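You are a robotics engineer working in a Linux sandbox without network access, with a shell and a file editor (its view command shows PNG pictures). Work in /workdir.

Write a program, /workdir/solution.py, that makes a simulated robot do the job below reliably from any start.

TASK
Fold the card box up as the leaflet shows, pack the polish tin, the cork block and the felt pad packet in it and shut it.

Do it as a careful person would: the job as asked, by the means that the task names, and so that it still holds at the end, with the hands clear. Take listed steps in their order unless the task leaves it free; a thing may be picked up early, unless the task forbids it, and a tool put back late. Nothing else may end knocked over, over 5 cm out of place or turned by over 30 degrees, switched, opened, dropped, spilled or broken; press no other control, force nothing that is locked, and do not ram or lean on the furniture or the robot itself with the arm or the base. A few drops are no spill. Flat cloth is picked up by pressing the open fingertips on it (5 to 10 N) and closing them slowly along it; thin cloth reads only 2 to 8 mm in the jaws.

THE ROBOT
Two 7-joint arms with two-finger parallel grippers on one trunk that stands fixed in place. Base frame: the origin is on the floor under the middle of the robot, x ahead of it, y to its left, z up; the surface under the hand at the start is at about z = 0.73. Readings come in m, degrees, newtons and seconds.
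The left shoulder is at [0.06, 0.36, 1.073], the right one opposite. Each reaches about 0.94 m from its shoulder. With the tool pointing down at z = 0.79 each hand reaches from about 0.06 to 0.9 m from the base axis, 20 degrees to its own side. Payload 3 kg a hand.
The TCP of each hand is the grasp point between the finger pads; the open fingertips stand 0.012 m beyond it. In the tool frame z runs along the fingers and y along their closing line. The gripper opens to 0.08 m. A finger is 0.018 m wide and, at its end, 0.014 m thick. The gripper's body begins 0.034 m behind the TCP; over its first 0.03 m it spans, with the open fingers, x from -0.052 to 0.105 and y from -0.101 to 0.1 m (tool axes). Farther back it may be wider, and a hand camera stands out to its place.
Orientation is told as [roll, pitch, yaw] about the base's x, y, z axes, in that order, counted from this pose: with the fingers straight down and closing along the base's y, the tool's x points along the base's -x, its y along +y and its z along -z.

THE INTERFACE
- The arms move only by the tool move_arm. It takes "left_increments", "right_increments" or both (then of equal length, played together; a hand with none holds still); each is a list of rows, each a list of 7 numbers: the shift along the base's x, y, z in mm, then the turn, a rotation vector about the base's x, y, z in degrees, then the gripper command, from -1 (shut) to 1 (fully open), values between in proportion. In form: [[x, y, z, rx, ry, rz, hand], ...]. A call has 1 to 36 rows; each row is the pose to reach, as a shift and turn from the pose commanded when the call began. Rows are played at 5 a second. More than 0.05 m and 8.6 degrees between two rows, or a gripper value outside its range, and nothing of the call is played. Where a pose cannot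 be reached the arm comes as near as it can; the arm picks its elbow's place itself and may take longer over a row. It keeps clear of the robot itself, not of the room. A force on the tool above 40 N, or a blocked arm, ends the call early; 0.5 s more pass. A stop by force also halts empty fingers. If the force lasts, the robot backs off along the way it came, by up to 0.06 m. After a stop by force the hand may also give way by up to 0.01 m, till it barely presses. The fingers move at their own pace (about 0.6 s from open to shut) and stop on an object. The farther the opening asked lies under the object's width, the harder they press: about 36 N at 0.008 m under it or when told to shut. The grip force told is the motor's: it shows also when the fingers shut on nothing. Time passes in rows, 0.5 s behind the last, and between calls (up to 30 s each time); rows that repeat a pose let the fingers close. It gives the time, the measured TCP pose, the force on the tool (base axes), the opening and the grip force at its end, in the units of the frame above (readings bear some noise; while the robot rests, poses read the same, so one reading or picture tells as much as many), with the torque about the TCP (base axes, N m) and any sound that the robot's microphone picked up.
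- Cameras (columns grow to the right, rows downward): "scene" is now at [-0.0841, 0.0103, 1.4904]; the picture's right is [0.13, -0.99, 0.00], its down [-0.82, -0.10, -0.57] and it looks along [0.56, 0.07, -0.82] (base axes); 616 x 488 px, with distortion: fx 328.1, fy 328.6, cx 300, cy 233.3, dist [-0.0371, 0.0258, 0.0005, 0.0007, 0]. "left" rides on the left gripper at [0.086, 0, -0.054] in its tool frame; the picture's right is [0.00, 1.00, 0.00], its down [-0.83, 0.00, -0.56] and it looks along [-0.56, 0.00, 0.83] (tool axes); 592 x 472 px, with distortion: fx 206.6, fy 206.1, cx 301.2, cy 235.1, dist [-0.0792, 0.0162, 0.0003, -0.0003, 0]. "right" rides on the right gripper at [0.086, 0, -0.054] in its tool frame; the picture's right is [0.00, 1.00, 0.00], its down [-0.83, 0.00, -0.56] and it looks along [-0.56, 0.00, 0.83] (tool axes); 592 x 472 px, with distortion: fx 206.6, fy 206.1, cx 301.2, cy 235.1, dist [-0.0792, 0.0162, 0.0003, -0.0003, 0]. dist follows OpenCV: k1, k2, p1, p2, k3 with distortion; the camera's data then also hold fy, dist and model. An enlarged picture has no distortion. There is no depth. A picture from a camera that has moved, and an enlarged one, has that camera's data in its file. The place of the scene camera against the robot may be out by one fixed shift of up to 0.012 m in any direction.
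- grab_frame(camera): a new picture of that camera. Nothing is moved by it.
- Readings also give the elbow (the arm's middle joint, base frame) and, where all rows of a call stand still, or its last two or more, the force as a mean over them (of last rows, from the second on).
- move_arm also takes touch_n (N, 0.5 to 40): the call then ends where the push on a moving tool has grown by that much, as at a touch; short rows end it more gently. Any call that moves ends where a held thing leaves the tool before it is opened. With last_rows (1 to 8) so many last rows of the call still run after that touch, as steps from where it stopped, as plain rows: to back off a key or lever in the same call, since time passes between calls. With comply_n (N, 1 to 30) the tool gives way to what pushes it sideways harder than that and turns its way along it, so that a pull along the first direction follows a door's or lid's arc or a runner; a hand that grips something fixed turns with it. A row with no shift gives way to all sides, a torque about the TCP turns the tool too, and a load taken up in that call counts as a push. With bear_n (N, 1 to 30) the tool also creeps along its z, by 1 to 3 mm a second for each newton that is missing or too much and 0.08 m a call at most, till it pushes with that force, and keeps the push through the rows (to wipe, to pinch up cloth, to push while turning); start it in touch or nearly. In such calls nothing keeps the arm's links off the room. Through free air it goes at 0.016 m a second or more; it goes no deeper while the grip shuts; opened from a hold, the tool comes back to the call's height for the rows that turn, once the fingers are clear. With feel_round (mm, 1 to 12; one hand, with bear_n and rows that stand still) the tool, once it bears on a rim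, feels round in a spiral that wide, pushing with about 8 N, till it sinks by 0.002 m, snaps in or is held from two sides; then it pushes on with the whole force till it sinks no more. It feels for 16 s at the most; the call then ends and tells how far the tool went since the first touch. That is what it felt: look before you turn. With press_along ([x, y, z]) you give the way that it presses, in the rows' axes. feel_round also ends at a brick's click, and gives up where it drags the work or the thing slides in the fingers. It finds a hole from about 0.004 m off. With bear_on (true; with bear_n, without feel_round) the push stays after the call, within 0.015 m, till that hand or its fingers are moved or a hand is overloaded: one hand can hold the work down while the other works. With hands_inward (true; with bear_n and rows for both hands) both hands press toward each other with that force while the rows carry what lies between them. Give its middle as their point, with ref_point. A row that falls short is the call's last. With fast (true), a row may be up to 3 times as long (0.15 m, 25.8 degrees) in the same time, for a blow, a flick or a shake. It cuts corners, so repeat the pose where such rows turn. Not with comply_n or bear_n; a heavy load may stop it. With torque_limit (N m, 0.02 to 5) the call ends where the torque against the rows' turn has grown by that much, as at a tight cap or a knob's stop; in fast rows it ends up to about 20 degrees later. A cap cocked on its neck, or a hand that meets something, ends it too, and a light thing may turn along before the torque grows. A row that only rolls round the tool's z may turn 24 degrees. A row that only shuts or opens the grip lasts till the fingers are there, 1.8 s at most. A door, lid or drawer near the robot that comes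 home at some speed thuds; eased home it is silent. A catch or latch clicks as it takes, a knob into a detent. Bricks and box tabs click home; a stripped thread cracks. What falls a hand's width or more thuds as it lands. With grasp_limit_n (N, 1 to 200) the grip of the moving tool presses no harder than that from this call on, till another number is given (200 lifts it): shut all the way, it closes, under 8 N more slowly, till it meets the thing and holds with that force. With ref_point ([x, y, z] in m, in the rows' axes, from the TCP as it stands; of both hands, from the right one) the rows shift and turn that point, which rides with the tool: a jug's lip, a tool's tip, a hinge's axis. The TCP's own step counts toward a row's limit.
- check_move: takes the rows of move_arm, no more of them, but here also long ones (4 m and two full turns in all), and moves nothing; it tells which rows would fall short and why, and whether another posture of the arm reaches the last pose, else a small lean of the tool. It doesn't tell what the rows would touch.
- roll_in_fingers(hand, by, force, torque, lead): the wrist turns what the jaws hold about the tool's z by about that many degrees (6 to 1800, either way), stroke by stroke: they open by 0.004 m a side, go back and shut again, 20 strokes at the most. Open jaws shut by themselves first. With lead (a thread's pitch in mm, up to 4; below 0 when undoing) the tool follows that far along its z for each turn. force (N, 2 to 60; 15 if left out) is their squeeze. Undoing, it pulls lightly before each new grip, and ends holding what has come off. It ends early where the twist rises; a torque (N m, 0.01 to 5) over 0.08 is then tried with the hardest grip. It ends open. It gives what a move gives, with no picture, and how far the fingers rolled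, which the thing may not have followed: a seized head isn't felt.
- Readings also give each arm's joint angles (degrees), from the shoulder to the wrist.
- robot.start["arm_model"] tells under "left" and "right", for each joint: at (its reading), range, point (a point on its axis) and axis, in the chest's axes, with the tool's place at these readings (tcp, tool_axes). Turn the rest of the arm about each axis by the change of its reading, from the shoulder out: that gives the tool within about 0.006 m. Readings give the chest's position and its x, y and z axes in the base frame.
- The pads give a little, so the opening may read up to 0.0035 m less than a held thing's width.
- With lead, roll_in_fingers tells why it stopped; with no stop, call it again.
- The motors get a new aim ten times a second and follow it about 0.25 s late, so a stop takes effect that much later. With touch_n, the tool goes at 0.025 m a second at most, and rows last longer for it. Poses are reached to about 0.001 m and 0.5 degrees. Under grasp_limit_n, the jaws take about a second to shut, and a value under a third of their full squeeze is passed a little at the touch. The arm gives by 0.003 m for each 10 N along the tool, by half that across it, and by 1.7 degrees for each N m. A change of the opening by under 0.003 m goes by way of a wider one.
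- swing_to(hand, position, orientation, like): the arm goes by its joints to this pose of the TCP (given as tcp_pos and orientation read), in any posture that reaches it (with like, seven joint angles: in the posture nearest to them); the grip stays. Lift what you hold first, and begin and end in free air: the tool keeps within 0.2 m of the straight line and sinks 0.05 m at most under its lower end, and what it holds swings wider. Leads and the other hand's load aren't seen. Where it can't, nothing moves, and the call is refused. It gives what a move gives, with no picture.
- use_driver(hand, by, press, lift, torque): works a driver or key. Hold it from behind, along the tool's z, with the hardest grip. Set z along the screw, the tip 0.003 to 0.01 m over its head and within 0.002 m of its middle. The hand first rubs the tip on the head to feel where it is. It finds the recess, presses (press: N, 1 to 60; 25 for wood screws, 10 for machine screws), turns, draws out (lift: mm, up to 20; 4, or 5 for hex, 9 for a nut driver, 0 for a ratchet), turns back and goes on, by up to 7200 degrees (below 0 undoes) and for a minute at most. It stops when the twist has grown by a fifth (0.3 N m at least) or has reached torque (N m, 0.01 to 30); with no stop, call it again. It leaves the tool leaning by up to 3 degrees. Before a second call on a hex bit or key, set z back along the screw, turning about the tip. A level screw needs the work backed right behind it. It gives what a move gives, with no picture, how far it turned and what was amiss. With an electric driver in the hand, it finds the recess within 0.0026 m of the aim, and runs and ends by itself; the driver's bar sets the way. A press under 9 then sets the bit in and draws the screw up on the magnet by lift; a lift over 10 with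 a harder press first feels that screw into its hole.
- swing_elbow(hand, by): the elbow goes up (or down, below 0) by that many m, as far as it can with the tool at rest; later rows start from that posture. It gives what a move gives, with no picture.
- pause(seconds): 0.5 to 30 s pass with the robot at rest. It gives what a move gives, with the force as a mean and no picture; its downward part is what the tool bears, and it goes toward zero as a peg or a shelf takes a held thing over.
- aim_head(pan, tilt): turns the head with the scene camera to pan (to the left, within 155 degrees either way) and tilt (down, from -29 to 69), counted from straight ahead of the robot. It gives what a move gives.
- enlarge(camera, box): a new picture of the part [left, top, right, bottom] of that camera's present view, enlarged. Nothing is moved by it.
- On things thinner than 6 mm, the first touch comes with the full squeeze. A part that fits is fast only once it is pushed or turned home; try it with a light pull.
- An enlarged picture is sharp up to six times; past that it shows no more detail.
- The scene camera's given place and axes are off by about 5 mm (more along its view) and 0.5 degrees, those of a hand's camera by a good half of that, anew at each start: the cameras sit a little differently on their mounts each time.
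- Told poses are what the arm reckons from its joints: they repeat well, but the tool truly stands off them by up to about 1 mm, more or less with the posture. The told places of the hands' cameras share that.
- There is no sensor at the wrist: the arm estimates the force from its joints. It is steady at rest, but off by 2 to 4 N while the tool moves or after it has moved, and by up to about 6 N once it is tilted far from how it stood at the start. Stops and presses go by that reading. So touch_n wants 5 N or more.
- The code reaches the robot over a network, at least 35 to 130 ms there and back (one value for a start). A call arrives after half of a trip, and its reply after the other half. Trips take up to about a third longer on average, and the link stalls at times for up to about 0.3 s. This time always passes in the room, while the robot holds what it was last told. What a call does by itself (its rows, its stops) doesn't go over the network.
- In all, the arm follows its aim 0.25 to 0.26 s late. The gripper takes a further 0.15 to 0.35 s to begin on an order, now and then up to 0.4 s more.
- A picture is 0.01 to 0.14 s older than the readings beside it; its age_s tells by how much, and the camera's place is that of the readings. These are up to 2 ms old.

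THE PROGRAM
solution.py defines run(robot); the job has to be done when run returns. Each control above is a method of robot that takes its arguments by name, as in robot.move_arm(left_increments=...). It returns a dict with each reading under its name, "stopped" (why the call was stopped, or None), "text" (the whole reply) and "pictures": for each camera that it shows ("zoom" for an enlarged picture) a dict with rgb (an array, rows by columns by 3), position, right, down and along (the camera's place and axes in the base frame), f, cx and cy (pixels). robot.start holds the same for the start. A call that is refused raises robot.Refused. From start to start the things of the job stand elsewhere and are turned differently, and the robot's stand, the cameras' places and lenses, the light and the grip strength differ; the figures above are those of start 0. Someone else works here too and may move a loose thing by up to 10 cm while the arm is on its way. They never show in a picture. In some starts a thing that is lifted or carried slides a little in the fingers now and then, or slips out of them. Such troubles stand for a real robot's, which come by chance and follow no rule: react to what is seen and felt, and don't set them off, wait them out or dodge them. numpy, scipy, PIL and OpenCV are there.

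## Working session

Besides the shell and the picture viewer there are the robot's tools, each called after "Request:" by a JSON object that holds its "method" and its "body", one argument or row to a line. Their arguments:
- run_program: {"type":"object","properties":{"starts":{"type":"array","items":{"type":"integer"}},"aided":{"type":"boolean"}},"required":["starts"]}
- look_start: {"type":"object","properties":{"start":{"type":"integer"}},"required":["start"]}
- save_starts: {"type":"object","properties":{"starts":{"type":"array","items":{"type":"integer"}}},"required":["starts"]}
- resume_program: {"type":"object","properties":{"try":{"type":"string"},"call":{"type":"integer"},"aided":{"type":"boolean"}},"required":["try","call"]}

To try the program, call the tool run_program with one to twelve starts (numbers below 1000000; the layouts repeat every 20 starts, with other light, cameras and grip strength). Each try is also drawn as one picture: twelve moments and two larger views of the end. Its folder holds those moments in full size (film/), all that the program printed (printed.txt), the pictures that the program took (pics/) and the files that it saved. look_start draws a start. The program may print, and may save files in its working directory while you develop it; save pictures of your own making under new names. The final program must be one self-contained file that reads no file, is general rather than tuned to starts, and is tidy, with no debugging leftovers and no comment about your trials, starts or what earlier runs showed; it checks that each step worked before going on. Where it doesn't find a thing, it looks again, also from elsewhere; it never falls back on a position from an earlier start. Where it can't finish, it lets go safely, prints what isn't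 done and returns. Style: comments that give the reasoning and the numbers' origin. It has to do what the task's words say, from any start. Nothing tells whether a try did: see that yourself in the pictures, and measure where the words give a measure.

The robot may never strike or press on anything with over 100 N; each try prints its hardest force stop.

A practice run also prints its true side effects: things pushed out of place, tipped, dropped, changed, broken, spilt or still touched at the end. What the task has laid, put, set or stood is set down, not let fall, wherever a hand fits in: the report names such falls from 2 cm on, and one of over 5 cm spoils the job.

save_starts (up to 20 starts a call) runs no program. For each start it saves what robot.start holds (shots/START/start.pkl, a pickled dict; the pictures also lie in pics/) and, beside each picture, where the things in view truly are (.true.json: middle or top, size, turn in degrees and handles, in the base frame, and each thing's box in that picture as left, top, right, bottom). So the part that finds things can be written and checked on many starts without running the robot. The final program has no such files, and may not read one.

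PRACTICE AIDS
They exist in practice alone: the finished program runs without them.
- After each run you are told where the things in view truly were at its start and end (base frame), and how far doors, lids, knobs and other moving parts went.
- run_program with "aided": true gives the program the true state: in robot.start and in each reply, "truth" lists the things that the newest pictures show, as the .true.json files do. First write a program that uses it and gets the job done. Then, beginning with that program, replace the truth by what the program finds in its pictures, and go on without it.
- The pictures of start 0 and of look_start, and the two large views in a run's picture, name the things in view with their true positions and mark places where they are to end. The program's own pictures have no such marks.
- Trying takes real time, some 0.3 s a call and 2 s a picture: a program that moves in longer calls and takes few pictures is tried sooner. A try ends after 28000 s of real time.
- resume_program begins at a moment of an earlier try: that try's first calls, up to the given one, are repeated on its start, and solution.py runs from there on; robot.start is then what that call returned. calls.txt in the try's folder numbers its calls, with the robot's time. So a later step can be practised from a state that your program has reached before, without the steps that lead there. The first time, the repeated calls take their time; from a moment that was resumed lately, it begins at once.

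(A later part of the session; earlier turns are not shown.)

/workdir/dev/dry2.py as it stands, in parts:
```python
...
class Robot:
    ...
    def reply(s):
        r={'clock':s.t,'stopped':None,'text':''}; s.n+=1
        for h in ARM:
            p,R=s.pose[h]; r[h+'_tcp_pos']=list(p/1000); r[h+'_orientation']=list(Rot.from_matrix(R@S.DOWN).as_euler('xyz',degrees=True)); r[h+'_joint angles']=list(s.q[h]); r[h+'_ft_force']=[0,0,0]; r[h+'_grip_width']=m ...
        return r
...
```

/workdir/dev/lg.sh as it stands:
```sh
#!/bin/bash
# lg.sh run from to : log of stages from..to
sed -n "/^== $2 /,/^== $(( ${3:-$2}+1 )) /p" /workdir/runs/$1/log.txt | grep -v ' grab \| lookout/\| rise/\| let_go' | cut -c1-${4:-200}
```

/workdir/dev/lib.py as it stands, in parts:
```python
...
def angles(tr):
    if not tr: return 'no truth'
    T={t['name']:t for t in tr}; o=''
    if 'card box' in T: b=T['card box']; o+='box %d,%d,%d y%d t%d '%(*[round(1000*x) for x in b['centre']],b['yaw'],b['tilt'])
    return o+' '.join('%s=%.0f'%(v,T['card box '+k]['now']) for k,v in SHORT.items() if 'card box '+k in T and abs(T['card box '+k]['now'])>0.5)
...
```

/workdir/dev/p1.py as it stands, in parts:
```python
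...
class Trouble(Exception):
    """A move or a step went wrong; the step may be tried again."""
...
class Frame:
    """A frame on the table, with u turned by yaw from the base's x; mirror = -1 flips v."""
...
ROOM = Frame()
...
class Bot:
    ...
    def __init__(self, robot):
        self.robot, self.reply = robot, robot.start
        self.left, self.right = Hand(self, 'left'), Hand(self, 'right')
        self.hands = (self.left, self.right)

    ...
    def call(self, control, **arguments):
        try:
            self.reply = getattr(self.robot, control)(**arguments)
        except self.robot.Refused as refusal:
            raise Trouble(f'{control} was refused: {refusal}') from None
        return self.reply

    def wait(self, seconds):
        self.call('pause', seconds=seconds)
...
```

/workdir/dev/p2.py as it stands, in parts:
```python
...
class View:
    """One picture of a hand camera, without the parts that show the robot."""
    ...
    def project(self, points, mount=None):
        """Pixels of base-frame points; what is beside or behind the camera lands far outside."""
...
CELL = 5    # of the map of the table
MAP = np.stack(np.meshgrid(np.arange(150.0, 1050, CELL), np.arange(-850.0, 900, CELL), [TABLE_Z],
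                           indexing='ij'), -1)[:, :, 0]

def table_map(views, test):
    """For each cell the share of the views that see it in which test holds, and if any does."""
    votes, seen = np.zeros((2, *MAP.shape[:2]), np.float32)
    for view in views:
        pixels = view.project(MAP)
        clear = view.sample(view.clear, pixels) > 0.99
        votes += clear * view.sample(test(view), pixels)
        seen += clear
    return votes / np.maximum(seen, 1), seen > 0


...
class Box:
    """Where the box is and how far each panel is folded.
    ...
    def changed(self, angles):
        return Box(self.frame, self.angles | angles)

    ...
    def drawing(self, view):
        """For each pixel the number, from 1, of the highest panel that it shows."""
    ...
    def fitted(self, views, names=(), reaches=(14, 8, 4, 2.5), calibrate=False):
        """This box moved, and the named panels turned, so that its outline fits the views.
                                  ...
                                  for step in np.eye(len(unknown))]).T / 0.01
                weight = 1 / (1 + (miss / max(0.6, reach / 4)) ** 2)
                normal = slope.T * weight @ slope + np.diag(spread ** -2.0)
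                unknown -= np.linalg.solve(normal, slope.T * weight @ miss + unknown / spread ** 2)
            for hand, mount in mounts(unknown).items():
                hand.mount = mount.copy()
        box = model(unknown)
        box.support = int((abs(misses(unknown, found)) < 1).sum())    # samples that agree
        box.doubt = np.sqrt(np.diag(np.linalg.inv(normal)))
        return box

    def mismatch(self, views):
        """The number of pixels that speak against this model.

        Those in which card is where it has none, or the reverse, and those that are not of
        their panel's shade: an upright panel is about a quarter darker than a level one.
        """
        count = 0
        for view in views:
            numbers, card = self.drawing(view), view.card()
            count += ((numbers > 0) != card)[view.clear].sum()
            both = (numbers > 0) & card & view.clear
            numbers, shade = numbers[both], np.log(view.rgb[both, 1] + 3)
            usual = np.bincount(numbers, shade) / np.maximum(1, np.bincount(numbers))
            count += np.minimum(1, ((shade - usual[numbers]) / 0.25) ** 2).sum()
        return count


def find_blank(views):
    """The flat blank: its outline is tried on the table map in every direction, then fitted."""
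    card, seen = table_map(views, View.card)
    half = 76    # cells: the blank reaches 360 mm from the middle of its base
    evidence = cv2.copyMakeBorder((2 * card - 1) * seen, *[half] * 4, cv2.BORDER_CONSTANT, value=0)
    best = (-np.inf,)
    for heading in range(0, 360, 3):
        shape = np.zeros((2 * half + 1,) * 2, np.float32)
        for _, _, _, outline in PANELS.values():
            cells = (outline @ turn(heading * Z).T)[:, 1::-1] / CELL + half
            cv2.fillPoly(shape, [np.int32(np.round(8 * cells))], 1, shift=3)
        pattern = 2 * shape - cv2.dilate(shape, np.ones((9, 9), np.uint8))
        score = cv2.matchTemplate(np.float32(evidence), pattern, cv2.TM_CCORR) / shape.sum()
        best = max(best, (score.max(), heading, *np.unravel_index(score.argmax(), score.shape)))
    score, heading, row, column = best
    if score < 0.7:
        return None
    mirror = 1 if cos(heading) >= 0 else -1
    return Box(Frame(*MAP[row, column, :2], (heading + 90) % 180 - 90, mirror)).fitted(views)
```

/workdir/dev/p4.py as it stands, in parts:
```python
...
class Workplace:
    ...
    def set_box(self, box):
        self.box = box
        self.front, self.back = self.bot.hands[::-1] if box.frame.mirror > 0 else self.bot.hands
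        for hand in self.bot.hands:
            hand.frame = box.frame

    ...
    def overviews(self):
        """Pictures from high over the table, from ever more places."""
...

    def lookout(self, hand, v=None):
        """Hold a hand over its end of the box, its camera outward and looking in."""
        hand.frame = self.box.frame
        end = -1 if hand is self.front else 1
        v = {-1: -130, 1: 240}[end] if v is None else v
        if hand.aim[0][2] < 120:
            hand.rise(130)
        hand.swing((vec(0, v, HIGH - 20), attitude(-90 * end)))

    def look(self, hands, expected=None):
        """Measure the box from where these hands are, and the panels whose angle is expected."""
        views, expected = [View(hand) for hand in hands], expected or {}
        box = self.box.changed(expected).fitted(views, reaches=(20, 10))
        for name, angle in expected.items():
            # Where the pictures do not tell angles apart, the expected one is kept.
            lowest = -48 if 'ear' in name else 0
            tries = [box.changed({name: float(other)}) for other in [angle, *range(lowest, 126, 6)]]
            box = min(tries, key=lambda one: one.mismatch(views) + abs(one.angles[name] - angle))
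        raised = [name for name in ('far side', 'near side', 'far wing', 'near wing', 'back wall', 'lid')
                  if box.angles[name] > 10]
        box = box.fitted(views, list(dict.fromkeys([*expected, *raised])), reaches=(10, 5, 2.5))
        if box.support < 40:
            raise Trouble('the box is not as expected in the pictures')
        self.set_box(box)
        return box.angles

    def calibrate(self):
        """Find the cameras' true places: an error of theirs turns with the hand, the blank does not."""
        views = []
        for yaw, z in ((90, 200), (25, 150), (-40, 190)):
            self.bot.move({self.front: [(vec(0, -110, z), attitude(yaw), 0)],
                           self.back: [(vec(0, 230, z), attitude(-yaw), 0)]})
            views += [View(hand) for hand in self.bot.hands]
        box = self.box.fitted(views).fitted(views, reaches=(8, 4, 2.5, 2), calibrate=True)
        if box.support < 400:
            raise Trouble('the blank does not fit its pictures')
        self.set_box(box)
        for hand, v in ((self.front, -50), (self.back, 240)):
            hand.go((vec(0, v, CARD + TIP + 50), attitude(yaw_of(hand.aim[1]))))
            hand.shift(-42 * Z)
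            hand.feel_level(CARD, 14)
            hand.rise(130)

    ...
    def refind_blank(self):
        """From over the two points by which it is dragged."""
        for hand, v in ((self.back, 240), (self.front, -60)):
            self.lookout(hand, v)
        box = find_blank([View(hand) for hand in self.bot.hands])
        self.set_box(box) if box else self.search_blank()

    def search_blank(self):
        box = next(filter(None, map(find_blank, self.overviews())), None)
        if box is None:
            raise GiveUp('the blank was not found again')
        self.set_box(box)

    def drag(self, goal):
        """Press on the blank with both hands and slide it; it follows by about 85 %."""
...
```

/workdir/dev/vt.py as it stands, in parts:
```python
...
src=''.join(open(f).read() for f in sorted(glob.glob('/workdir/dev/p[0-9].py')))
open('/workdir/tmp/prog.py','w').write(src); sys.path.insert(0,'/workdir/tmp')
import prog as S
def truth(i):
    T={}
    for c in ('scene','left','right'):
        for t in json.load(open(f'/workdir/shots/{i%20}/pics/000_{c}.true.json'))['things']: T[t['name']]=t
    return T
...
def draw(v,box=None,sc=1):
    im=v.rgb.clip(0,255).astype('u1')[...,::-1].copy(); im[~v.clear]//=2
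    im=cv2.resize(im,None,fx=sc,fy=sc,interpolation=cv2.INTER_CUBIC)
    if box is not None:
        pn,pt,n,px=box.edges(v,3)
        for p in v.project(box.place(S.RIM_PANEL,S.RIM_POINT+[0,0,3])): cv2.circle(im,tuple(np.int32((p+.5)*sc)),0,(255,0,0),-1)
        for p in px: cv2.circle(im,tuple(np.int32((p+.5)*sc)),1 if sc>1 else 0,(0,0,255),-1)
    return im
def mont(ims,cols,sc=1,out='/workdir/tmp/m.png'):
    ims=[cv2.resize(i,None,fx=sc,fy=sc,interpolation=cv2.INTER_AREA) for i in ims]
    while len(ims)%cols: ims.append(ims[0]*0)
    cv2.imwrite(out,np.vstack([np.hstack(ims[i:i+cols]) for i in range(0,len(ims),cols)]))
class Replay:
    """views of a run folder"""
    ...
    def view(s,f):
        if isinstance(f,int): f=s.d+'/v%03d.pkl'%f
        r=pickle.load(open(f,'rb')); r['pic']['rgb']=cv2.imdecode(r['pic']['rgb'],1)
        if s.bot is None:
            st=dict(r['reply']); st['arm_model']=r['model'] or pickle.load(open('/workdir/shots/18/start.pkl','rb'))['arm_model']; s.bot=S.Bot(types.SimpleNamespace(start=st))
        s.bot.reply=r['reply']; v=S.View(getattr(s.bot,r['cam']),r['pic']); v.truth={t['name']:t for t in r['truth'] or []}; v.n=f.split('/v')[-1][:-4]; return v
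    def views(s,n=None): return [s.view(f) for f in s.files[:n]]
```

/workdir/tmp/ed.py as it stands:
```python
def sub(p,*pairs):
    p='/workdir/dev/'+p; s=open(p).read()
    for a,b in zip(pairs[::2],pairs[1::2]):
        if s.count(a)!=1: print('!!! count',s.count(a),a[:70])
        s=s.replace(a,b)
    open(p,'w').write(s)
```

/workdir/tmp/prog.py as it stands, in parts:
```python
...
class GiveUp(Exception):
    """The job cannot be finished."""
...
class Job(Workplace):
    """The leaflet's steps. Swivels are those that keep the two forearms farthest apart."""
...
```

```bash
cd /workdir; cat dev/wrap.py; ls runs | tail -8; for s in 2 1; do echo "--- $s"; dev/lg.sh 034_start$s 5 5 170; done
```

```text
import base64,zlib,time as _time
RESUME=None
def _state(job,robot):
    return dict(box=job.box,things=[t.frame and (t.frame.x,t.frame.y,t.frame.yaw) for t in job.things],leaflet=None if job.leaflet is None else np.float32(job.leaflet),wall=job.wall,bare=job.bare,
        hands=[(h.table_error,h.mount,h.card_colour,h.opening) for h in job.bot.hands],model=robot.start['arm_model'],n=robot.n)
def run(robot):
    robot=Spy(robot); first=0
    if RESUME:
        first,st=pickle.loads(zlib.decompress(base64.b64decode(RESUME))); robot.start=dict(robot.start); robot.start['arm_model']=st['model']; robot.n=st['n']
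    job=Job(robot)
    if RESUME:
        job.leaflet,job.wall,job.bare=np.float64(st['leaflet']),st['wall'],st['bare']; job.set_box(Box(Frame(*st['box'][0]),st['box'][1]))
        for t,f in zip(job.things,st['things']): t.frame=Frame(*f)
        for h,x in zip(job.bot.hands,st['hands']): h.table_error,h.mount,h.card_colour,h.opening=x
    look=job.look
    def look2(hands,expected=None):
        try: return look(hands,expected)
        finally:
            b=job.box; robot.log.write('   LOOK %.1f,%.1f,y%.1f n%d %s\n'%(b.frame.x,b.frame.y,b.frame.yaw,getattr(b,'support',0),' '.join('%s=%.0f'%(''.join(w[0] for w in k.split()) if ' ' in k else k,a) for k,a in b.angles.items() if abs(a)>.5)))
    job.look=look2
    stages=job.stages()
    for number,(name,stage) in list(enumerate(stages))[first:LAST]:
        st=_state(job,robot); b=job.box; st['box']=b and ((b.frame.x,b.frame.y,b.frame.yaw,b.frame.mirror),dict(b.angles))
        pickle.dump(st,open('state%d.pkl'%number,'wb'))
        robot.log.write('== %d %s t=%.0f %s\n'%(number,name,robot.last['clock'],[(h.mount,float(round(h.table_error,1))) for h in job.bot.hands] if number==2 else ''))
        try: stage()
        except (GiveUp,Trouble) as reason:
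            print('Stopped:',name,reason); job.retreat(); return
    print('done')
LAST=99
033_start0
033_start1
033_start14
033_start2
034_start0
034_start1
034_start14
034_start2
--- 2
== 5 the front wall t=294 
193 swin raise_front/front_wall R(537,-333,142.3) F 0,-2,0|2,-1,2  
194 swin hold_base/raise_front L(573,-56,145.2) F 0,-2,0|1,-2,0  
195  hold/hold_base L(573,-56,24.6) F 0,-2,-1|0,0,-1  
196  hold/hold_base L(574,-57,15.0) F -7,4,22|1,0,-1  
197  bear/hold L(574,-57,14.8) F 0,0,24|1,0,-1  box=532,-109,y2,t0
198  bear/hold L(574,-57,14.7) F -1,1,25|1,0,-1  
199  lift/raise_front R(536,-318,12.9) F -2,0,26|0,-2,-1  
200  lift/raise_front R(535,-314,13.5) F -1,1,26|-3,-15,-1  
201  lift/raise_front R(535,-295,63.6) F -2,2,26|-1,-8,2  iw=15 wt=22 fw=13
202  lift/raise_front R(537,-324,13.2) F -1,1,26|-1,-2,1  iw=-1 wt=6 fw=0 Lfe=86
203  lift/raise_front R(506,-218,83.8) F -2,1,26|0,-5,3  box=531,-109,y1,t0 iw=11 wt=41 fw=70 Lfe=87 Rs=84 Rfe=86
204 paus raise_front/front_wall L(574,-56,14.7) R(505,-217,83.7) F -2,2,26|0,-5,3  
205  raise_front R(508,-320,61.6) F -2,2,26|1,-2,1  iw=1 wt=21 fw=37 Rfe=85
206  raise_front R(509,-340,130.7) F -1,1,26|0,-2,1  
   LOOK 527.6,-106.3,y1.6 n241 fw=47 fs=85 ffe=83 ns=87 nfe=83
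213 swin roll_front/front_wall R(507,-347,130.0) F 2,-1,0|-1,0,2  
214 swin hold_base/roll_front L(571,-55,145.6) F 1,-2,0|-1,-1,1  
215  hold/hold_base L(571,-55,24.5) F 0,-2,0|-1,-2,1  
216  hold/hold_base L(572,-55,15.0) F -8,4,23|-1,-1,1  
217  bear/hold L(572,-55,14.9) F -3,1,25|-1,-2,1  box=529,-108,y1,t0
218  bear/hold L(572,-55,14.8) F -2,2,27|-1,-2,1  
219  roll_front R(505,-328,56.0) F -1,2,26|-1,-1,0  
220  roll_front R(503,-236,78.4) F -1,3,27|-3,-3,0  iw=3 wt=26 fw=79 Lfe=88 Rfe=88
221  roll_front R(503,-182,45.4) F 0,2,26|2,-6,8  iw=40 wt=74 Lfe=95 fw=91 Rs=88 Rfe=95 Ls=88
224  roll_front L(565,66,149.1) F 0,-2,-1|1,-3,2  iw=39 wt=78 fw=90
225  roll_front R(502,-180,18.5) F 0,-1,0|-1,-1,3  box=528,-108,y2,t0 Lfe=90 wt=97 Rfe=90 Ls=90 Rs=90
226  roll_front R(504,-185,24.3) F 0,-2,-1|0,1,8  box=529,-107,y2,t1 iw=61 Lfe=91 fw=91 wt=96 Rfe=91 bw=1
227  roll_front R(503,-190,23.1) F -1,-2,0|2,1,7  box=528,-111,y2,t1 iw=66 Lfe=92 wt=92 Rfe=92
228  roll_front R(503,-196,19.0) F 0,-1,-1|-1,-2,4  box=528,-107,y2,t0 fw=90 Lfe=90 iw=109 wt=71 Rfe=90 Rs=88 bw=0
229  grip/roll_front R(502,-196,18.2) F 0,-1,-1|0,-2,1  iw=100 wt=79 Rs=89
231  grip/roll_front R(502,-196,79.8) F 0,-2,0|0,-1,-1  
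232  hold/roll_front R(530,-195,71.8) F 0,-1,-1|1,0,1  
233  hold/roll_front R(530,-193,63.0) F -1,-1,-1|-6,-2,27 heard: click, click wt=89 iw=90
234  bear/hold R(530,-193,63.1) F -1,-2,-1|2,-1,18  
235  bear/hold R(530,-193,62.9) F -1,-2,0|-2,0,26  wt=90 iw=89
236  bear/hold R(530,-193,63.2) F 0,-2,0|5,0,21  
237 paus roll_front/front_wall L(564,66,149.3) R(530,-193,63.2) F -1,-2,0|4,0,22  
   LOOK 524.4,-106.9,y1.5 n236 fw=87 wt=78 iw=96 fs=90 ffe=83 ns=91 nfe=83
== 6 the back ears t=393 
--- 1
== 5 the front wall t=248 
159 swin raise_front/front_wall L(537,331,142.3) F -2,-1,0|3,1,-1  
160 swin hold_base/raise_front R(573,55,146.5) F -2,-2,-1|2,1,-2  
161  hold/hold_base R(572,53,24.6) F -2,-2,-1|0,1,-1  
162  hold/hold_base R(573,55,15.9) F -2,-3,0|-6,-4,22  box=530,107,y178,t0
163  bear/hold R(573,55,15.7) F -2,-3,0|-1,-2,25  
164  lift/raise_front L(537,315,13.7) F 1,0,-1|0,-2,24  
165  lift/raise_front L(537,311,12.8) F 0,11,-1|0,-3,24  
166  lift/raise_front L(536,294,62.7) F -2,6,0|0,-4,24  box=530,106,y178,t0 iw=14 wt=20 fw=14
167  lift/raise_front L(537,322,12.6) F 0,0,1|1,-3,24  iw=-1 wt=4 fw=0
168  lift/raise_front L(506,216,82.9) F 2,2,2|1,-3,24  iw=12 wt=43 fw=68 Rfe=87 Lfe=86
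169 paus raise_front/front_wall L(506,215,82.8) R(573,55,15.7) F 2,2,2|1,-3,24  
170  raise_front L(509,317,60.9) F 0,0,1|2,-3,25  iw=2 wt=22 fw=36 Rfe=86 Lfe=85
171  raise_front L(510,337,130.1) F -2,0,-1|1,-1,24  
   LOOK 526.9,104.5,y-1.4 n214 fw=48 fs=85 ffe=84 ns=123 nfe=96
178 swin roll_front/front_wall L(505,346,129.7) F -1,-2,1|0,1,-1  
179 swin hold_base/roll_front R(571,54,146.2) F -1,-2,1|2,0,-2  
180  hold/hold_base R(571,53,24.4) F -1,-1,1|2,0,-1  
181  hold/hold_base R(572,54,15.8) F -1,-1,0|-3,-4,23  
182  bear/hold R(572,54,15.7) F -1,-1,0|0,-3,24  box=528,106,y178,t0
183  roll_front L(504,327,55.9) F -1,0,-1|0,-2,23  
184  roll_front L(502,233,79.1) F -2,0,-1|1,-2,22  iw=3 wt=26 Ls=84 fw=79 Rfe=88 Lfe=88
185  roll_front L(501,180,46.2) F 1,1,8|2,-3,22  iw=42 wt=72 Rfe=95 fw=91 Ls=87 Lfe=95 Rs=87
188  roll_front R(565,-67,151.0) F 0,-2,3|2,1,-1  wt=75 fw=90
189  roll_front L(500,178,19.2) F -2,0,3|2,0,-2  iw=40 Rfe=91 wt=97 Lfe=91 Rs=90 Ls=90
190  roll_front L(502,183,25.0) F -2,-3,11|2,1,0  box=529,104,y178,t2 Rfe=92 iw=67 fw=91 wt=91 Lfe=92 bw=2
191  roll_front L(502,190,22.1) F -4,1,10|1,1,-1  box=529,101,y178,t0 Rfe=90 fw=90 iw=110 wt=71 Lfe=90 bw=0
192  roll_front L(502,193,20.9) F -1,-1,6|1,1,-1  box=529,104,y178,t0 iw=109
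193  grip/roll_front L(502,192,21.4) F 0,-2,3|2,2,-1  box=529,110,y178,t0 iw=92 fw=88 wt=70
195  grip/roll_front L(501,193,80.8) F -3,1,0|2,0,0  box=528,104,y178,t1 fw=90 iw=108 wt=72 bw=-2 lid=-2
196  hold/roll_front L(530,192,71.6) F -3,-1,-1|2,0,0  box=557,103,y178,t1 iw=109
197  hold/roll_front L(529,193,53.7) F -2,0,0|1,0,0  box=557,104,y179,t1
198  bear/hold L(529,192,47.5) F -1,1,-1|1,0,-1  box=557,103,y179,t1
199  bear/hold L(530,194,41.5) F -1,1,-1|2,0,-1  box=558,105,y179,t0
200  bear/hold L(531,193,35.3) F 0,0,-2|1,1,0  box=559,105,y179,t0 lid=-1
201  grip/lift L(531,194,35.3) F -1,0,-2|1,1,0  box=559,108,y179,t0 iw=108 wt=70 lid=0 bw=0
206  part/retreat L(530,300,220.0) F -2,-3,1|2,0,-1  
207  part/retreat R(565,-186,220.3) F -1,-1,1|3,0,-2  
208 swin rest/retreat L(380,330,320.3) F 0,-2,0|2,1,-1  
209 swin rest/retreat R(380,-330,320.6) F -2,-1,0|3,0,-1  
   LOOK 540.3,107.5,y-7.2 n40 fw=84 wt=72 iw=90 fs=72 ffe=84 ns=104 nfe=96
== 6 the back ears t=352 
```

```bash
cd /workdir; for s in 0 14; do echo "--- $s"; dev/lg.sh 034_start$s 5 5 170 | grep -A14 'roll_front' | tail -32; done; dev/lg.sh 034_start2 8 8 150
```

```text
--- 0
159 swin roll_front/front_wall R(369,-345,130.0) F 1,2,0|-1,0,0  
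160 swin hold_base/roll_front L(445,-55,145.6) F 2,0,0|-2,0,1  
161  hold/hold_base L(444,-55,24.5) F 2,2,0|-2,0,1  
162  hold/hold_base L(445,-55,15.3) F -5,4,27|-1,0,0  box=400,-106,y0,t0
163  bear/hold L(445,-55,15.3) F 0,5,26|-1,-1,0  
164  roll_front R(369,-325,55.9) F 0,4,26|-1,-2,-1  
165  roll_front R(370,-232,79.0) F 2,2,24|-2,-2,0  iw=4 wt=32 fw=76 Lfe=88 Rfe=88
166  roll_front R(371,-179,45.0) F 1,3,24|0,-4,6  iw=21 wt=92 Lfe=94 fw=91 Rs=90 Rfe=94 Ls=90
169  roll_front L(443,64,150.5) F 3,0,0|-1,2,2  box=400,-104,y0,t0 iw=17 wt=97 Lfe=92 Rfe=92
170  roll_front R(371,-178,20.3) F 1,0,0|-1,-2,4  box=400,-106,y0,t0 iw=39 Lfe=91 wt=98 Rfe=91
171  roll_front R(372,-183,25.2) F 1,0,1|0,2,8  box=401,-105,y0,t2 Lfe=92 iw=63 fw=91 wt=94 Rfe=92 bw=2
172  roll_front R(371,-188,21.4) F 2,-1,0|-2,0,5  box=401,-101,y0,t0 Lfe=90 fw=90 iw=105 wt=75 Rfe=90 bw=0
173  roll_front R(371,-192,20.5) F 2,-1,0|1,0,6  box=401,-105,y-1,t0
174  grip/roll_front R(371,-192,20.5) F 2,-1,1|-1,1,-1  iw=102 wt=77
176  grip/roll_front R(371,-193,80.6) F 2,0,0|0,0,-2  
177  hold/roll_front R(399,-192,72.4) F 1,0,0|-2,1,1  
178  hold/roll_front R(399,-191,63.0) F 2,0,0|-6,-1,34 heard: click, click wt=92 iw=87
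179  bear/hold R(399,-192,63.0) F 2,1,1|2,1,13  fw=89
180  bear/hold R(399,-191,62.8) F 3,1,0|-6,1,34  fw=90
181  bear/hold R(399,-192,63.0) F 3,0,0|0,0,18  
182 paus roll_front/front_wall L(443,64,150.5) R(399,-192,63.0) F 3,2,1|0,0,17  
   LOOK 400.4,-104.4,y-0.6 n216 fw=88 wt=90 iw=90 fs=111 ffe=84 ns=91 nfe=83
== 6 the back ears t=320 
--- 14
250 swin rest/retreat L(380,330,320.2) F 1,0,1|-2,2,0  box=469,-272,y90,t26
251 swin rest/retreat R(380,-331,319.9) F 0,0,0|0,0,0  box=402,-278,y0,t35 wt=64 fw=86 iw=85 Lfe=89 bw=-3 lid=-2
252 swin roll_front/front_wall R(510,-352,129.8) F -1,0,0|-2,2,-1  box=522,-264,y6,t12 wt=62 iw=82 bw=-1 lid=0
253 swin hold_base/roll_front L(575,-59,145.4) F 0,1,1|-2,2,-2  box=522,-264,y5,t12
254  hold/hold_base L(574,-59,24.5) F 0,1,0|-3,2,-1  STOP row 5 (right hand): the held thing left the tool box=518,-258,y6,t0 Rw=1 iw=65 wt=49 bw=0 Lfe=87 fw=52 fl=1 Rs=8
259  part/retreat L(574,62,220.2) F 0,0,-1|-3,3,-1  
260  part/retreat R(510,-300,220.2) F 1,1,-1|-2,1,-2  
261 swin rest/retreat L(380,330,319.5) F 0,0,0|-2,2,-2  
262 swin rest/retreat R(380,-330,320.5) F 0,0,-2|-1,2,0  
   LOOK 507.0,-108.1,y-0.6 n49 fs=83 ffe=83 ns=116 nfe=90
267 swin roll_front/front_wall R(477,-349,130.1) F 0,1,-2|-4,3,-2  
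268 swin hold_base/roll_front L(553,-58,145.7) F 0,1,-1|-3,3,-1  
269  hold/hold_base L(552,-59,24.2) F 0,-1,0|-2,2,0  
270  hold/hold_base L(553,-59,15.6) F -8,6,23|-2,1,-1  box=519,-258,y6,t0 Rfe=85
271  bear/hold L(553,-59,15.6) F 0,-1,25|-2,1,-1  
272  bear/hold L(553,-59,15.4) F -3,4,30|-2,1,0  
273  bear/hold L(553,-59,15.5) F 2,0,26|-3,2,0  
274  roll_front R(478,-357,68.3) F 0,0,5|-4,-2,2  STOP row 5 (right hand): F passed its limit at 40 N (the readings are from after the stop) box=520,-258,y6,t0 Lfe=86 iw=
277  grip/lift R(478,-355,67.8) F -1,0,-1|-3,2,0  iw=66 wt=58 fw=28 Rfe=83 lid=0
280  part/retreat L(553,62,220.0) F 0,0,-1|-2,1,-3  
281  part/retreat R(477,-300,219.6) F 0,0,0|-2,1,-3  
282 swin rest/retreat L(380,330,319.9) F 0,0,0|-2,3,0  
283 swin rest/retreat R(380,-330,319.5) F 1,0,0|-2,2,0  
   LOOK 507.0,-108.1,y-0.6 n49 fs=83 ffe=83 ns=116 nfe=90
288  part/retreat L(509,252,219.5) F 0,-1,0|-1,1,0  
289  part/retreat R(506,-300,220.9) F 0,-2,0|-2,2,1  
290 swin rest/retreat L(380,330,320.1) F 1,0,0|-1,0,1  
291 swin rest/retreat R(380,-330,320.1) F 0,-1,1|0,1,0  
292  part/retreat L(380,300,219.7) F 1,0,1|-2,1,-1  
293  part/retreat R(380,-300,219.4) F 0,0,0|-2,1,0  
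294 swin rest/retreat L(380,330,319.9) F 1,0,-1|-2,1,-2  
295 swin rest/retreat R(381,-330,320.2) F 1,1,0|-2,2,0  
== 8 the wings and the flap t=466 
280 swin press_lid/lid_rims L(516,251,219.9) F 0,-2,-2|1,-1,1  
281 swin press_lid/lid_rims R(522,-48,190.2) F -1,-2,0|-3,-3,0  bw=26
282  press_lid R(520,35,79.2) F -1,-2,0|-1,-2,1  
283  press_lid R(520,87,17.7) F -1,-2,-1|-1,-2,1  box=524,-98,y1,t25 lid=6 bw=20
284  press_lid R(520,88,16.4) F -2,-2,-1|-7,-6,17  box=524,-97,y1,t26 Lbe=85
285  bear/press_lid R(520,88,16.3) F -1,-2,-1|-5,-4,24  
286  bear/press_lid R(520,88,16.2) F -1,-1,-1|-3,-3,26  
287 swin look_at_lid/lid_rims L(517,200,159.9) F 0,0,0|-2,-1,26  
   LOOK 524.1,-105.5,y1.5 n85 base=38 fw=90 wt=90 iw=90 fs=90 ffe=83 fbe=84 ns=91 nfe=83 nbe=84
289  bear/wing R(520,88,16.3) F 0,0,0|-3,-3,25  
290 swin wing/lid_rims L(581,201,124.8) F -2,-1,-1|-4,-4,26  
291  wing L(662,174,74.9) F -1,-1,-1|-4,-3,25  iw=86
292  lift/wing L(658,174,15.7) F -1,-2,0|-3,-3,25  
293  lift/wing L(651,174,17.1) F 10,-1,0|-4,-4,25  Rw=2
294  lift/wing L(644,175,35.6) F 8,1,-1|-6,-2,25  box=525,-97,y2,t26 Rw=31
295  lift/wing L(661,174,15.9) F 0,-1,-1|-5,-2,22  Rw=12
296  lift/wing L(636,173,39.4) F 4,-1,-4|-6,-2,25  Rw=52
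297  push_over/wing L(582,172,22.6) F -2,-1,5|-6,-2,24  Rw=168
298 paus push_over/wing L(582,172,22.3) R(519,88,16.4) F -2,-1,5|-6,-2,24  Rw=169
299  push_over/wing L(587,172,99.6) F 0,-1,-1|-5,-2,24  Rw=98
300  wing L(587,202,119.7) F 0,-2,-1|-6,-3,25  
301 swin look_at_lid/lid_rims L(516,194,160.4) F 0,0,0|-6,-3,25  
   LOOK 524.9,-104.9,y2.0 n63 base=38 fw=90 wt=90 iw=90 fs=90 ffe=83 fbe=84 fw=119 ns=91 nfe=83 nbe=84
303  bear/wing R(519,88,16.5) F 1,0,-1|2,0,23  
304  bear/wing R(519,88,16.4) F 1,0,-2|0,-1,26  
305  bear/wing R(519,88,16.5) F 0,-1,-2|3,-1,24  
306 swin wing/lid_rims L(448,199,124.6) F -1,-1,0|3,-2,25  
307  wing L(371,166,75.0) F 0,-2,0|3,-1,24  
308  lift/wing L(375,165,16.2) F 0,-1,-1|3,-1,24  
309  lift/wing L(381,166,14.7) F -9,-2,-1|2,-2,26  Lw=-1
310  lift/wing L(388,167,32.9) F -12,-2,-2|4,-1,23  Lw=27
311  lift/wing L(371,166,15.2) F -1,-1,0|3,-1,24  Lw=9
312  lift/wing L(395,166,39.2) F -6,-2,-2|4,-1,23  Lw=48
313  push_over/wing L(452,169,22.3) F 3,-1,5|4,0,23  Lw=169
314 paus push_over/wing L(451,169,21.9) R(519,88,16.4) F 2,-1,4|4,1,23  box=524,-97,y2,t26 Lw=170
315  push_over/wing L(444,169,99.5) F 0,-2,-1|4,-1,24  Lw=99
316  wing L(443,199,119.5) F 0,-2,-1|4,-2,25  
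317 swin look_at_lid/lid_rims L(514,195,160.0) F 0,-2,0|4,-1,24  
   LOOK 524.9,-104.9,y2.0 n63 base=38 fw=90 wt=90 iw=90 fs=90 ffe=83 fbe=84 fw=119 ns=91 nfe=83 nbe=84
322  part/retreat L(515,300,219.6) F 0,-2,0|0,-2,1  
323  part/retreat R(513,-34,220.1) F -1,-2,0|0,-2,1  
324 swin rest/retreat L(380,330,320.2) F 0,-3,1|0,-3,1  
325 swin rest/retreat R(380,-330,320.7) F -1,-2,0|2,-1,0  
   LOOK 521.0,-108.4,y2.2 n236 fw=90 wt=90 iw=90 bw=22 lid=6 fs=90 ffe=83 fbe=84 fw=102 ns=91 nfe=83 nbe=84
330 swin press_lid/lid_rims L(506,251,219.4) F 0,-3,-1|-2,-2,0  
331 swin press_lid/lid_rims R(518,-48,191.0) F 0,-2,-1|-2,0,1  
332  press_lid R(515,43,73.3) F 0,-1,-1|-2,-1,0  
333  press_lid R(513,87,17.0) F 0,-2,0|-1,-3,4  box=521,-99,y2,t25 lid=5 bw=19
334  press_lid R(514,87,16.6) F 0,-2,0|-6,-8,22  box=522,-99,y2,t25
335  bear/press_lid R(513,87,16.5) F 0,-2,0|-4,-2,24  
336 swin look_at_lid/lid_rims L(509,199,159.9) F 0,-1,0|-4,-2,24  
   LOOK 521.7,-106.6,y2.3 n59 base=28 fw=90 wt=90 iw=90 fs=90 ffe=83 fbe=84 fw=99 ns=91 nfe=83 nbe=84
338  bear/wing R(513,87,16.6) F 1,-1,0|2,-1,23  
339 swin wing/lid_rims L(444,196,125.0) F 0,-1,0|3,-1,22  
340  wing L(367,163,74.6) F -1,0,1|2,-2,23  
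341  lift/wing L(371,163,15.2) F -1,-2,-1|3,-1,22  
342  lift/wing L(379,164,15.8) F 0,-2,0|4,0,20  box=521,-99,y2,t25
343  lift/wing L(383,164,16.1) F 0,-1,0|2,-1,23  
344  lift/wing L(387,164,16.2) F 0,1,0|3,0,20  
345  lift/wing L(391,164,15.2) F -2,-1,0|2,-2,23  
346  lift/wing L(396,164,15.9) F -1,-1,0|2,-2,23  
351  part/retreat L(396,285,220.1) F 0,-2,-1|-1,1,0  
352  part/retreat R(509,-36,220.3) F 0,-1,0|-1,0,1  
353 swin rest/retreat L(380,330,319.5) F 0,-2,-1|-1,-1,0  
354 swin rest/retreat R(380,-330,320.5) F 0,-2,0|0,-3,1  
   LOOK 520.1,-109.8,y2.6 n246 fw=90 wt=90 iw=90 bw=20 lid=9 fs=90 ffe=83 fbe=84 fw=99 ns=91 nfe=83 nbe=84
359 swin press_lid/lid_rims L(504,250,220.2) F -1,-3,0|1,-1,0  
360 swin press_lid/lid_rims R(518,-49,190.1) F 0,-1,0|0,-2,0  
361  press_lid R(513,42,72.1) F -1,-1,0|-2,-3,0  
362  press_lid R(511,87,17.6) F 0,-2,0|0,-1,3  box=520,-100,y3,t24 lid=5 bw=19
363  press_lid R(511,87,16.8) F 0,-2,0|-8,-7,23  box=520,-99,y3,t25 lid=6
364  bear/press_lid R(511,87,16.8) F 0,-2,0|-3,-2,20  
365  bear/press_lid R(511,87,16.8) F -1,-2,0|-2,-3,25  
366 swin look_at_lid/lid_rims L(507,197,159.9) F 0,0,1|-3,-2,25  
   LOOK 521.1,-106.4,y2.9 n60 base=29 fw=90 wt=90 iw=90 fs=90 ffe=83 fbe=84 fw=99 ns=91 nfe=83 nbe=84
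368  bear/wing R(511,87,16.8) F -1,-1,1|0,-3,23  
369 swin wing/lid_rims L(440,196,125.0) F -1,-2,0|0,-3,22  
370  wing L(363,162,74.8) F 0,0,0|0,-3,22  
371  lift/wing L(367,162,15.6) F -2,-1,0|0,-2,22  
372  lift/wing L(377,163,15.6) F -1,-1,0|0,-2,22  
373  lift/wing L(381,162,16.0) F -2,-2,-1|0,-3,22  
374  lift/wing L(384,163,15.4) F -1,-1,-1|0,-2,22  
375  lift/wing L(388,163,16.0) F -1,-1,-1|0,-3,22  
376  lift/wing L(392,164,15.1) F -1,-1,0|0,-2,22  
381  part/retreat L(393,284,219.6) F -1,-1,0|-2,-2,-1  
382  part/retreat R(506,-34,220.2) F -2,-1,-2|0,0,1  
383 swin rest/retreat L(380,330,319.5) F 0,-1,0|-2,0,-1  
384 swin rest/retreat R(380,-330,320.2) F -1,-1,0|0,-1,0  
   LOOK 518.4,-109.0,y3.1 n248 fw=90 wt=90 iw=90 bw=20 lid=9 fs=90 ffe=83 fbe=84 fw=100 ns=91 nfe=83 nbe=84
389  part/retreat L(507,293,220.2) F -1,-1,1|2,0,2  
390  part/retreat R(528,-300,220.2) F -1,-2,0|-1,-2,1  
391 swin rest/retreat L(380,330,319.6) F 1,-1,1|-2,0,1  
392 swin rest/retreat R(379,-330,320.2) F 0,-1,0|0,0,2  
```

```bash
cd /workdir; cat tmp/ed.py; cat > tmp/e1.py <<'E'
import sys; sys.path.insert(0,'/workdir/tmp')
from ed import sub
sub('p1.py','''        self.robot, self.reply = robot, robot.start
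''','''        self.robot, self.reply = robot, robot.start
        self.clicks = 0    # heard so far
''','''            raise Trouble(f'{control} was refused: {refusal}') from None
        return self.reply
''','''            raise Trouble(f'{control} was refused: {refusal}') from None
        self.clicks += sum(line.count('click') for line in self.reply['text'].splitlines() if 'heard' in line)
        return self.reply
''')
s=open('/workdir/dev/p2.py').read()
i=s.index('def find_blank(views):')
s=s[:i]+'''def find_box(views, angles=None, mirrors=(1, -1)):
    """The box, flat or folded by angles, or None.

    Its shape is tried in every direction on maps of the card's colour, one for each 20 of height.
    """
    points = Box(ROOM, angles).points() - ROOM.origin
    levels, half = 20 * np.round(points[:, 2] / 20), 76    # cells: the blank reaches 360 from its middle
    maps = {}
    for level in set(levels):
        card, seen = table_map(views, View.card, level)
        maps[level] = cv2.copyMakeBorder(np.float32((2 * card - 1) * seen), *[half] * 4, cv2.BORDER_CONSTANT)
    bins, best = CELL * np.arange(-half - 0.5, half + 1), (-np.inf,)
    for mirror in mirrors:
        for yaw in range(-90, 90, 3):
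            turned, score = points @ Frame(0, 0, yaw, mirror).axes.T, 0
            for level, evidence in maps.items():
                shape = np.histogram2d(*turned[levels == level, :2].T, [bins, bins])[0]
                score += cv2.matchTemplate(evidence, np.float32(shape / len(points)), cv2.TM_CCORR)
            best = max(best, (score.max(), *MAP.reshape(-1, 3)[score.argmax(), :2], yaw, mirror))
    return Box(Frame(*best[1:]), angles).fitted(views) if best[0] > 0.6 else None
'''
open('/workdir/dev/p2.py','w').write(s)
sub('p2.py','def table_map(views, test):','def table_map(views, test, height=0):','pixels = view.project(MAP)\n','pixels = view.project(MAP + height * Z)\n')
E
python3 tmp/e1.py; sed -i 's/find_blank/find_box/g' dev/p4.py dev/dry2.py; cat > tmp/t1.py <<'E'
import sys; sys.path.insert(0,'/workdir/dev')
from vt import *
for d in sorted(glob.glob('/workdir/runs/032_*')):
    R=Replay(d); vs=R.views(4); i=int(d.split('start')[1]); T=truth(i)['card box']
    for n in (4,2):
        t=time.time(); b=S.find_box(vs[:n])
        print(i,n,b and (np.round([b.frame.x-1000*T['centre'][0],b.frame.y-1000*T['centre'][1],(b.frame.yaw-T['yaw']+90)%180-90],1),b.frame.mirror,b.support),'%.1fs'%(time.time()-t),end=' | ')
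    print()
E
python3 tmp/t1.py
```

```text
def sub(p,*pairs):
    p='/workdir/dev/'+p; s=open(p).read()
    for a,b in zip(pairs[::2],pairs[1::2]):
        if s.count(a)!=1: print('!!! count',s.count(a),a[:70])
        s=s.replace(a,b)
    open(p,'w').write(s)
0 4 (array([ 0.4, -1.5, -0.1]), 1, 644) 0.3s | 0 2 (array([ 0.3, -1.8,  0. ]), 1, 445) 0.2s | 
1 4 (array([ 0.9, -4.9, -0.5]), -1, 880) 0.3s | 1 2 (array([ 1.2, -5.4, -0.6]), -1, 484) 0.2s | 
10 4 (array([-2.1, -1.5, -0. ]), 1, 756) 0.3s | 10 2 (array([-2.4, -1.6, -0. ]), 1, 388) 0.2s | 
13 4 (array([-0.7, -1. ,  0.6]), 1, 632) 0.3s | 13 2 (array([ 0.1, -2.2,  0.7]), 1, 383) 0.3s | 
14 4 (array([-0.6, -2.8, -0.3]), 1, 782) 0.3s | 14 2 (array([-2.4, -2.4, -0.2]), 1, 453) 0.2s | 
15 4 (array([1.6, 1.3, 0.1]), 1, 698) 0.3s | 15 2 (array([0.4, 1.7, 0. ]), 1, 362) 0.2s | 
16 4 (array([-1.7, -1. ,  0.3]), 1, 770) 0.3s | 16 2 (array([-2.6, -0.7,  0.2]), 1, 388) 0.2s | 
2 4 (array([-1.5,  2.3, -0.5]), 1, 764) 0.3s | 2 2 (array([-2.2,  1.5, -0.5]), 1, 470) 0.2s | 
3 4 (array([ 3.3, -0.4,  0.6]), -1, 711) 0.3s | 3 2 (array([ 2.3, -0.2,  0.7]), -1, 401) 0.2s | 
5 4 (array([-4.9, -6.8,  0.3]), 1, 555) 0.3s | 5 2 (array([-4.4, -7. ,  0.3]), 1, 390) 0.2s | 
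6 4 (array([-1.3, -2.6,  0.1]), -1, 963) 0.3s | 6 2 (array([-1.3, -2.6,  0.1]), -1, 522) 0.2s | 
8 4 (array([ 2.1, -0.7,  0.3]), 1, 818) 0.3s | 8 2 (array([ 2.6, -1. ,  0.1]), 1, 455) 0.2s | 
```

```bash
cd /workdir; cat > tmp/e2.py <<'E'
import sys; sys.path.insert(0,'/workdir/tmp')
from ed import sub
s=open('/workdir/dev/p4.py').read()
i=s.index('    def look(self, hands, expected=None):'); j=s.index('    def calibrate(self):')
s=s[:i]+'''    def look(self, expected, back):
        """Measure the box with both cameras, and the panels whose angle is expected."""
        self.lookout(self.back, back)
        self.lookout(self.front, -130)
        views = [View(hand) for hand in self.bot.hands]
        box = self.box.changed(expected).fitted(views, reaches=(20, 10))
        for name in [*expected] * min(2, len(expected)):    # one panel may hide or carry another
            # Where the pictures do not tell angles apart, the expected one is kept.
            lowest, angle = -48 if 'ear' in name else 0, expected[name]
            tries = [box.changed({name: float(other)}) for other in [angle, *range(lowest, 103, 6)]]
            box = min(tries, key=lambda one: one.mismatch(views) + 4 * abs(one.angles[name] - angle))
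        return box.fitted(views, list(expected), reaches=(10, 5, 2.5)), views

    def inspect(self, expected, back=240):
        """The panels' angles now. If the box is not where it was, it is sought from high up."""
        for _ in range(2):
            box, views = self.look(expected, back)
            if box.support >= 80 and box.overlap(views) > 0.85:
                self.set_box(box)
                return box.angles
            self.search_box(self.box.angles | expected)
        raise Trouble('the box is not as expected in the pictures')

'''+s[j:]
open('/workdir/dev/p4.py','w').write(s)
sub('p4.py','def lookout(self, hand, v=None):','def lookout(self, hand, v):','''        v = {-1: -130, 1: 240}[end] if v is None else v
''','','''    def search_blank(self):
        box = next(filter(None, map(find_box, self.overviews())), None)
        if box is None:
            raise GiveUp('the blank was not found again')
        self.set_box(box)

''','','''    def lookout(self''','''    def search_box(self, angles=None):
        mirrors = (self.box.frame.mirror,) if angles else (1, -1)
        box = next(filter(None, (find_box(views, angles, mirrors) for views in self.overviews())), None)
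        if box is None:
            raise GiveUp('the box was not found again')
        self.set_box(box)

    def lookout(self''')
sub('p2.py','''    def mismatch(self, views):''','''    def overlap(self, views):
        """The share of this model's pixels in which there is card."""
        return np.concatenate([view.card()[view.clear & (self.drawing(view) > 0)] for view in views]).mean()

    def mismatch(self, views):''','''        box.doubt = np.sqrt(np.diag(np.linalg.inv(normal)))
''','')
E
python3 tmp/e2.py; sed -i 's/search_blank/search_box/g' dev/p4.py dev/dry2.py
cat > tmp/ev.py <<'E'
import sys,re; sys.path.insert(0,'/workdir/dev')
from vt import *
from multiprocessing import Pool
cv2.setNumThreads(1)
def names(m):
    f,n=('right','left') if m>0 else ('left','right')
    d={'front wall':'front wall','wall top':'wall top','inner wall':'inner wall','back wall':'back wall','lid':'lid','flap':'lid flap'}
    for e,s in(('far',f),('near',n)):
        for a,b in(('side','side'),('front ear','front ear'),('back ear','back ear'),('wing','lid wing')): d[e+' '+a]=s+' '+b
    return d
def job(a):
    d,ns,stage,k=a
    R=Replay(d); vs=[R.view(n) for n in ns]; st=pickle.load(open(R.d+'/state%d.pkl'%stage,'rb'))
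    for h,x in zip(R.bot.hands,st['hands']): h.table_error,h.mount,h.card_colour,_=x
    T={**vs[0].truth,**vs[1].truth}; m=st['box'][0][3]; T2={n[9:]:t for n,t in T.items()}
    tr={a:T2[b]['now'] for a,b in names(m).items() if b in T2}; c=T['card box']
    nom={}
    if stage>=3: nom|={'far side':88,'far front ear':-28,'far back ear':-28}
    if stage>=4: nom|={'near side':88,'near front ear':-28,'near back ear':-28}
    if stage>=5: nom|={'far front ear':84,'near front ear':84}
    if stage>=6: nom|={'front wall':90,'wall top':90,'inner wall':90,'far front ear':90,'near front ear':90,'far side':90,'near side':90}
    if stage>=7: nom|={'far back ear':84,'near back ear':84}
    e={2:'far',3:'near'}.get(stage)
    exp={2:{f'{e} side':88,f'{e} front ear':-28,f'{e} back ear':-28},4:{'far front ear':84,'near front ear':84},5:{'front wall':37,'wall top':21} if k==0 else {'front wall':90,'wall top':90},6:{'far back ear':84,'near back ear':84},7:{'back wall':25,'lid':8},8:{'back wall':22,'lid':6,'far wing':98,'near wing':98,'flap':86}}[2 if stage==3 else stage]
    if stage==5 and k: nom['inner wall']=90
    j=S.Job.__new__(S.Job); j.bot=R.bot; j.lookout=lambda *a:None
    j.set_box(S.Box(S.Frame(1000*c['centre'][0]+4,1000*c['centre'][1]-4,(c['yaw']+90)%180-90+1,m),nom))
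    S.View_=S.View; q=list(vs); V=S.View; S.View=lambda h:q.pop(0)
    try: b,_=j.look(exp,0)
    finally: S.View=V
    return '%s %d %s d=%s n%d o%.2f '%(d[4:],stage,ns[0],np.round([b.frame.x-1000*c['centre'][0],b.frame.y-1000*c['centre'][1],(b.frame.yaw-c['yaw']+90)%180-90],1),b.support,b.overlap(vs))+' '.join('%.0f/%.0f'%(b.angles[n],tr.get(n,999)) for n in exp)
J=[]
for d in sys.argv[1:]:
    L=open('/workdir/runs/%s/log.txt'%d).read().split('\n'); stage=0
    for i,l in enumerate(L):
        if l.startswith('=='): stage=int(l.split()[1]); k=0
        if 'LOOK' in l and ' grab' in L[i-1] and ' grab' in L[i-2] and 2<=stage<=8: J.append((d,(int(L[i-2].split()[0]),int(L[i-1].split()[0])),stage,k)); k+=1
with Pool(4) as p:
    for r in p.map(job,sorted(J,key=lambda a:a[2])): print(r)
E
time python3 tmp/ev.py 034_start2 034_start0 034_start1 034_start14
```

```text
start2 2 148 d=[-1.2  1.3  0. ] n311 o0.97 86/86 -15/-15 -16/999
start0 2 96 d=[1.  0.8 0.3] n349 o1.00 90/89 -30/-30 -31/999
start1 2 113 d=[ 0.2 -0.5 -0.2] n339 o1.00 87/86 -19/-19 -19/999
start14 2 144 d=[-0.5  0.7 -0.3] n340 o1.00 88/87 -24/-24 -25/-24
start2 3 173 d=[-0.4  1.  -0.2] n260 o0.98 90/89 -31/-32 -33/999
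start0 3 120 d=[0.5 1.4 0.2] n288 o0.99 90/999 -29/-30 -30/999
start1 3 138 d=[ 0.3 -0.3  0.1] n302 o0.99 91/999 -33/-33 -34/999
start14 3 170 d=[-0.4  1.   0.5] n314 o1.00 91/89 -31/-32 -33/999
start2 4 191 d=[-1.   1.3 -0.2] n226 o0.98 83/85 83/87
start0 4 138 d=[0.6 0.3 0.2] n295 o1.00 83/86 83/86
start1 4 157 d=[ 0.4 -0.4 -0. ] n270 o0.99 83/85 83/86
start14 4 188 d=[-0.5  0.6 -0.4] n294 o1.00 83/85 83/86
start2 5 211 d=[-0.6  1.8  0.6] n245 o0.99 34/36 23/21
start2 5 242 d=[-1.   1.2  0.5] n214 o0.98 87/89 84/90
start0 5 157 d=[ 0.4  0.5 -0.2] n333 o1.00 33/34 27/24
start0 5 187 d=[0.6 0.4 0.4] n234 o0.99 88/89 90/92
start1 5 176 d=[-0.7 -0.4  0.5] n270 o0.99 35/35 24/22
start1 5 212 d=[-1.5 -0.7 -0. ] n214 o0.98 91/90 84/70
start14 5 209 d=[-0.5  1.   0.3] n281 o1.00 36/38 20/17
start14 5 246 d=[ 19.2 -10.9 -17. ] n5 o0.24 61/88 0/66
start14 5 265 d=[-0.3  0.9 -0.1] n274 o0.99 55/52 27/49
start14 5 286 d=[-0.4  1.1 -0.4] n278 o0.99 35/41 94/50
start2 6 260 d=[-0.4  0.8  0.5] n286 o0.99 84/999 85/999
start0 6 207 d=[0.4 1.1 0.3] n312 o0.99 84/999 84/999
start1 6 231 d=[-0.6 -0.2  0.3] n251 o0.98 84/91 84/999
start2 7 278 d=[-0.5  0.6  0.2] n278 o0.97 25/999 13/12
start0 7 226 d=[ 0.8 -0.5  0.1] n289 o0.99 24/999 12/10
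start1 7 248 d=[0.1 0.9 0.4] n216 o0.95 28/999 11/10
start2 8 328 d=[-0.9  0.6  0.2] n238 o0.98 21/999 -5/8 76/98 75/99 98/1
start2 8 357 d=[-0.9  0.1 -0.4] n238 o0.97 16/999 0/8 77/98 74/99 103/1
start2 8 387 d=[-0.4 -0.2  0.2] n241 o0.97 21/999 -6/8 74/98 72/99 103/1
start0 8 274 d=[ 0.4 -0.5  0.4] n256 o0.99 20/999 -7/7 73/99 73/98 93/1
start0 8 306 d=[ 0.3  0.6 -0.4] n254 o0.99 19/999 -6/7 75/99 71/98 93/1
start0 8 337 d=[ 0.6 -0.4  0.2] n251 o0.99 18/999 -4/7 74/99 72/98 93/1
start1 8 290 d=[ 3.9 13.1  0.8] n188 o0.99 6/999 8/6 63/98 37/0 88/1
start1 8 309 d=[ 3.9 10.3  0.2] n183 o0.99 6/999 0/6 55/98 47/0 92/1
start1 8 353 d=[ 1.1 -0.4 -0.3] n196 o1.00 21/999 6/6 100/98 99/99 82/85
real	0m20.871s
user	0m38.016s
sys	0m0.315s
```

```bash
cd /workdir; sed -i "s/8:{'back wall':22,'lid':6,'far wing':98,'near wing':98,'flap':86}/8:{'flap':86,'far wing':98,'near wing':98,'back wall':22,'lid':6}/" tmp/ev.py; python3 tmp/ev.py 034_start2 034_start0 034_start1 | grep ' 8 '; cat > tmp/t2.py <<'E'
import sys; sys.path.insert(0,'/workdir/dev')
from vt import *
R=Replay('034_start1'); ims=[draw(R.view(n)) for n in (290,291,353,354)]
mont(ims,2,0.9)
E
python3 tmp/t2.py
```

```text
start2 8 328 d=[-0.9  0.8  0.2] n268 o0.98 3/1 98/98 99/99 19/999 9/8
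start2 8 357 d=[-0.9  0.3 -0.4] n266 o0.98 3/1 98/98 99/99 19/999 9/8
start2 8 387 d=[-0.4  0.1  0.2] n264 o0.98 2/1 98/98 100/99 20/999 9/8
start0 8 274 d=[ 0.4 -0.4  0.3] n275 o0.99 2/1 99/99 100/98 19/999 8/7
start0 8 306 d=[ 0.3  0.6 -0.3] n271 o0.99 3/1 99/99 100/98 19/999 8/7
start0 8 337 d=[ 0.5 -0.3  0.2] n269 o0.99 2/1 99/99 100/98 19/999 8/7
start1 8 290 d=[ 4.  13.   0.7] n176 o0.99 -2/1 93/98 12/0 13/999 13/6
start1 8 309 d=[ 3.4 10.6  0.1] n183 o0.99 -7/1 93/98 11/0 12/999 14/6
start1 8 353 d=[ 1.1 -0.4 -0.3] n196 o1.00 82/85 100/98 99/99 21/999 6/6
```

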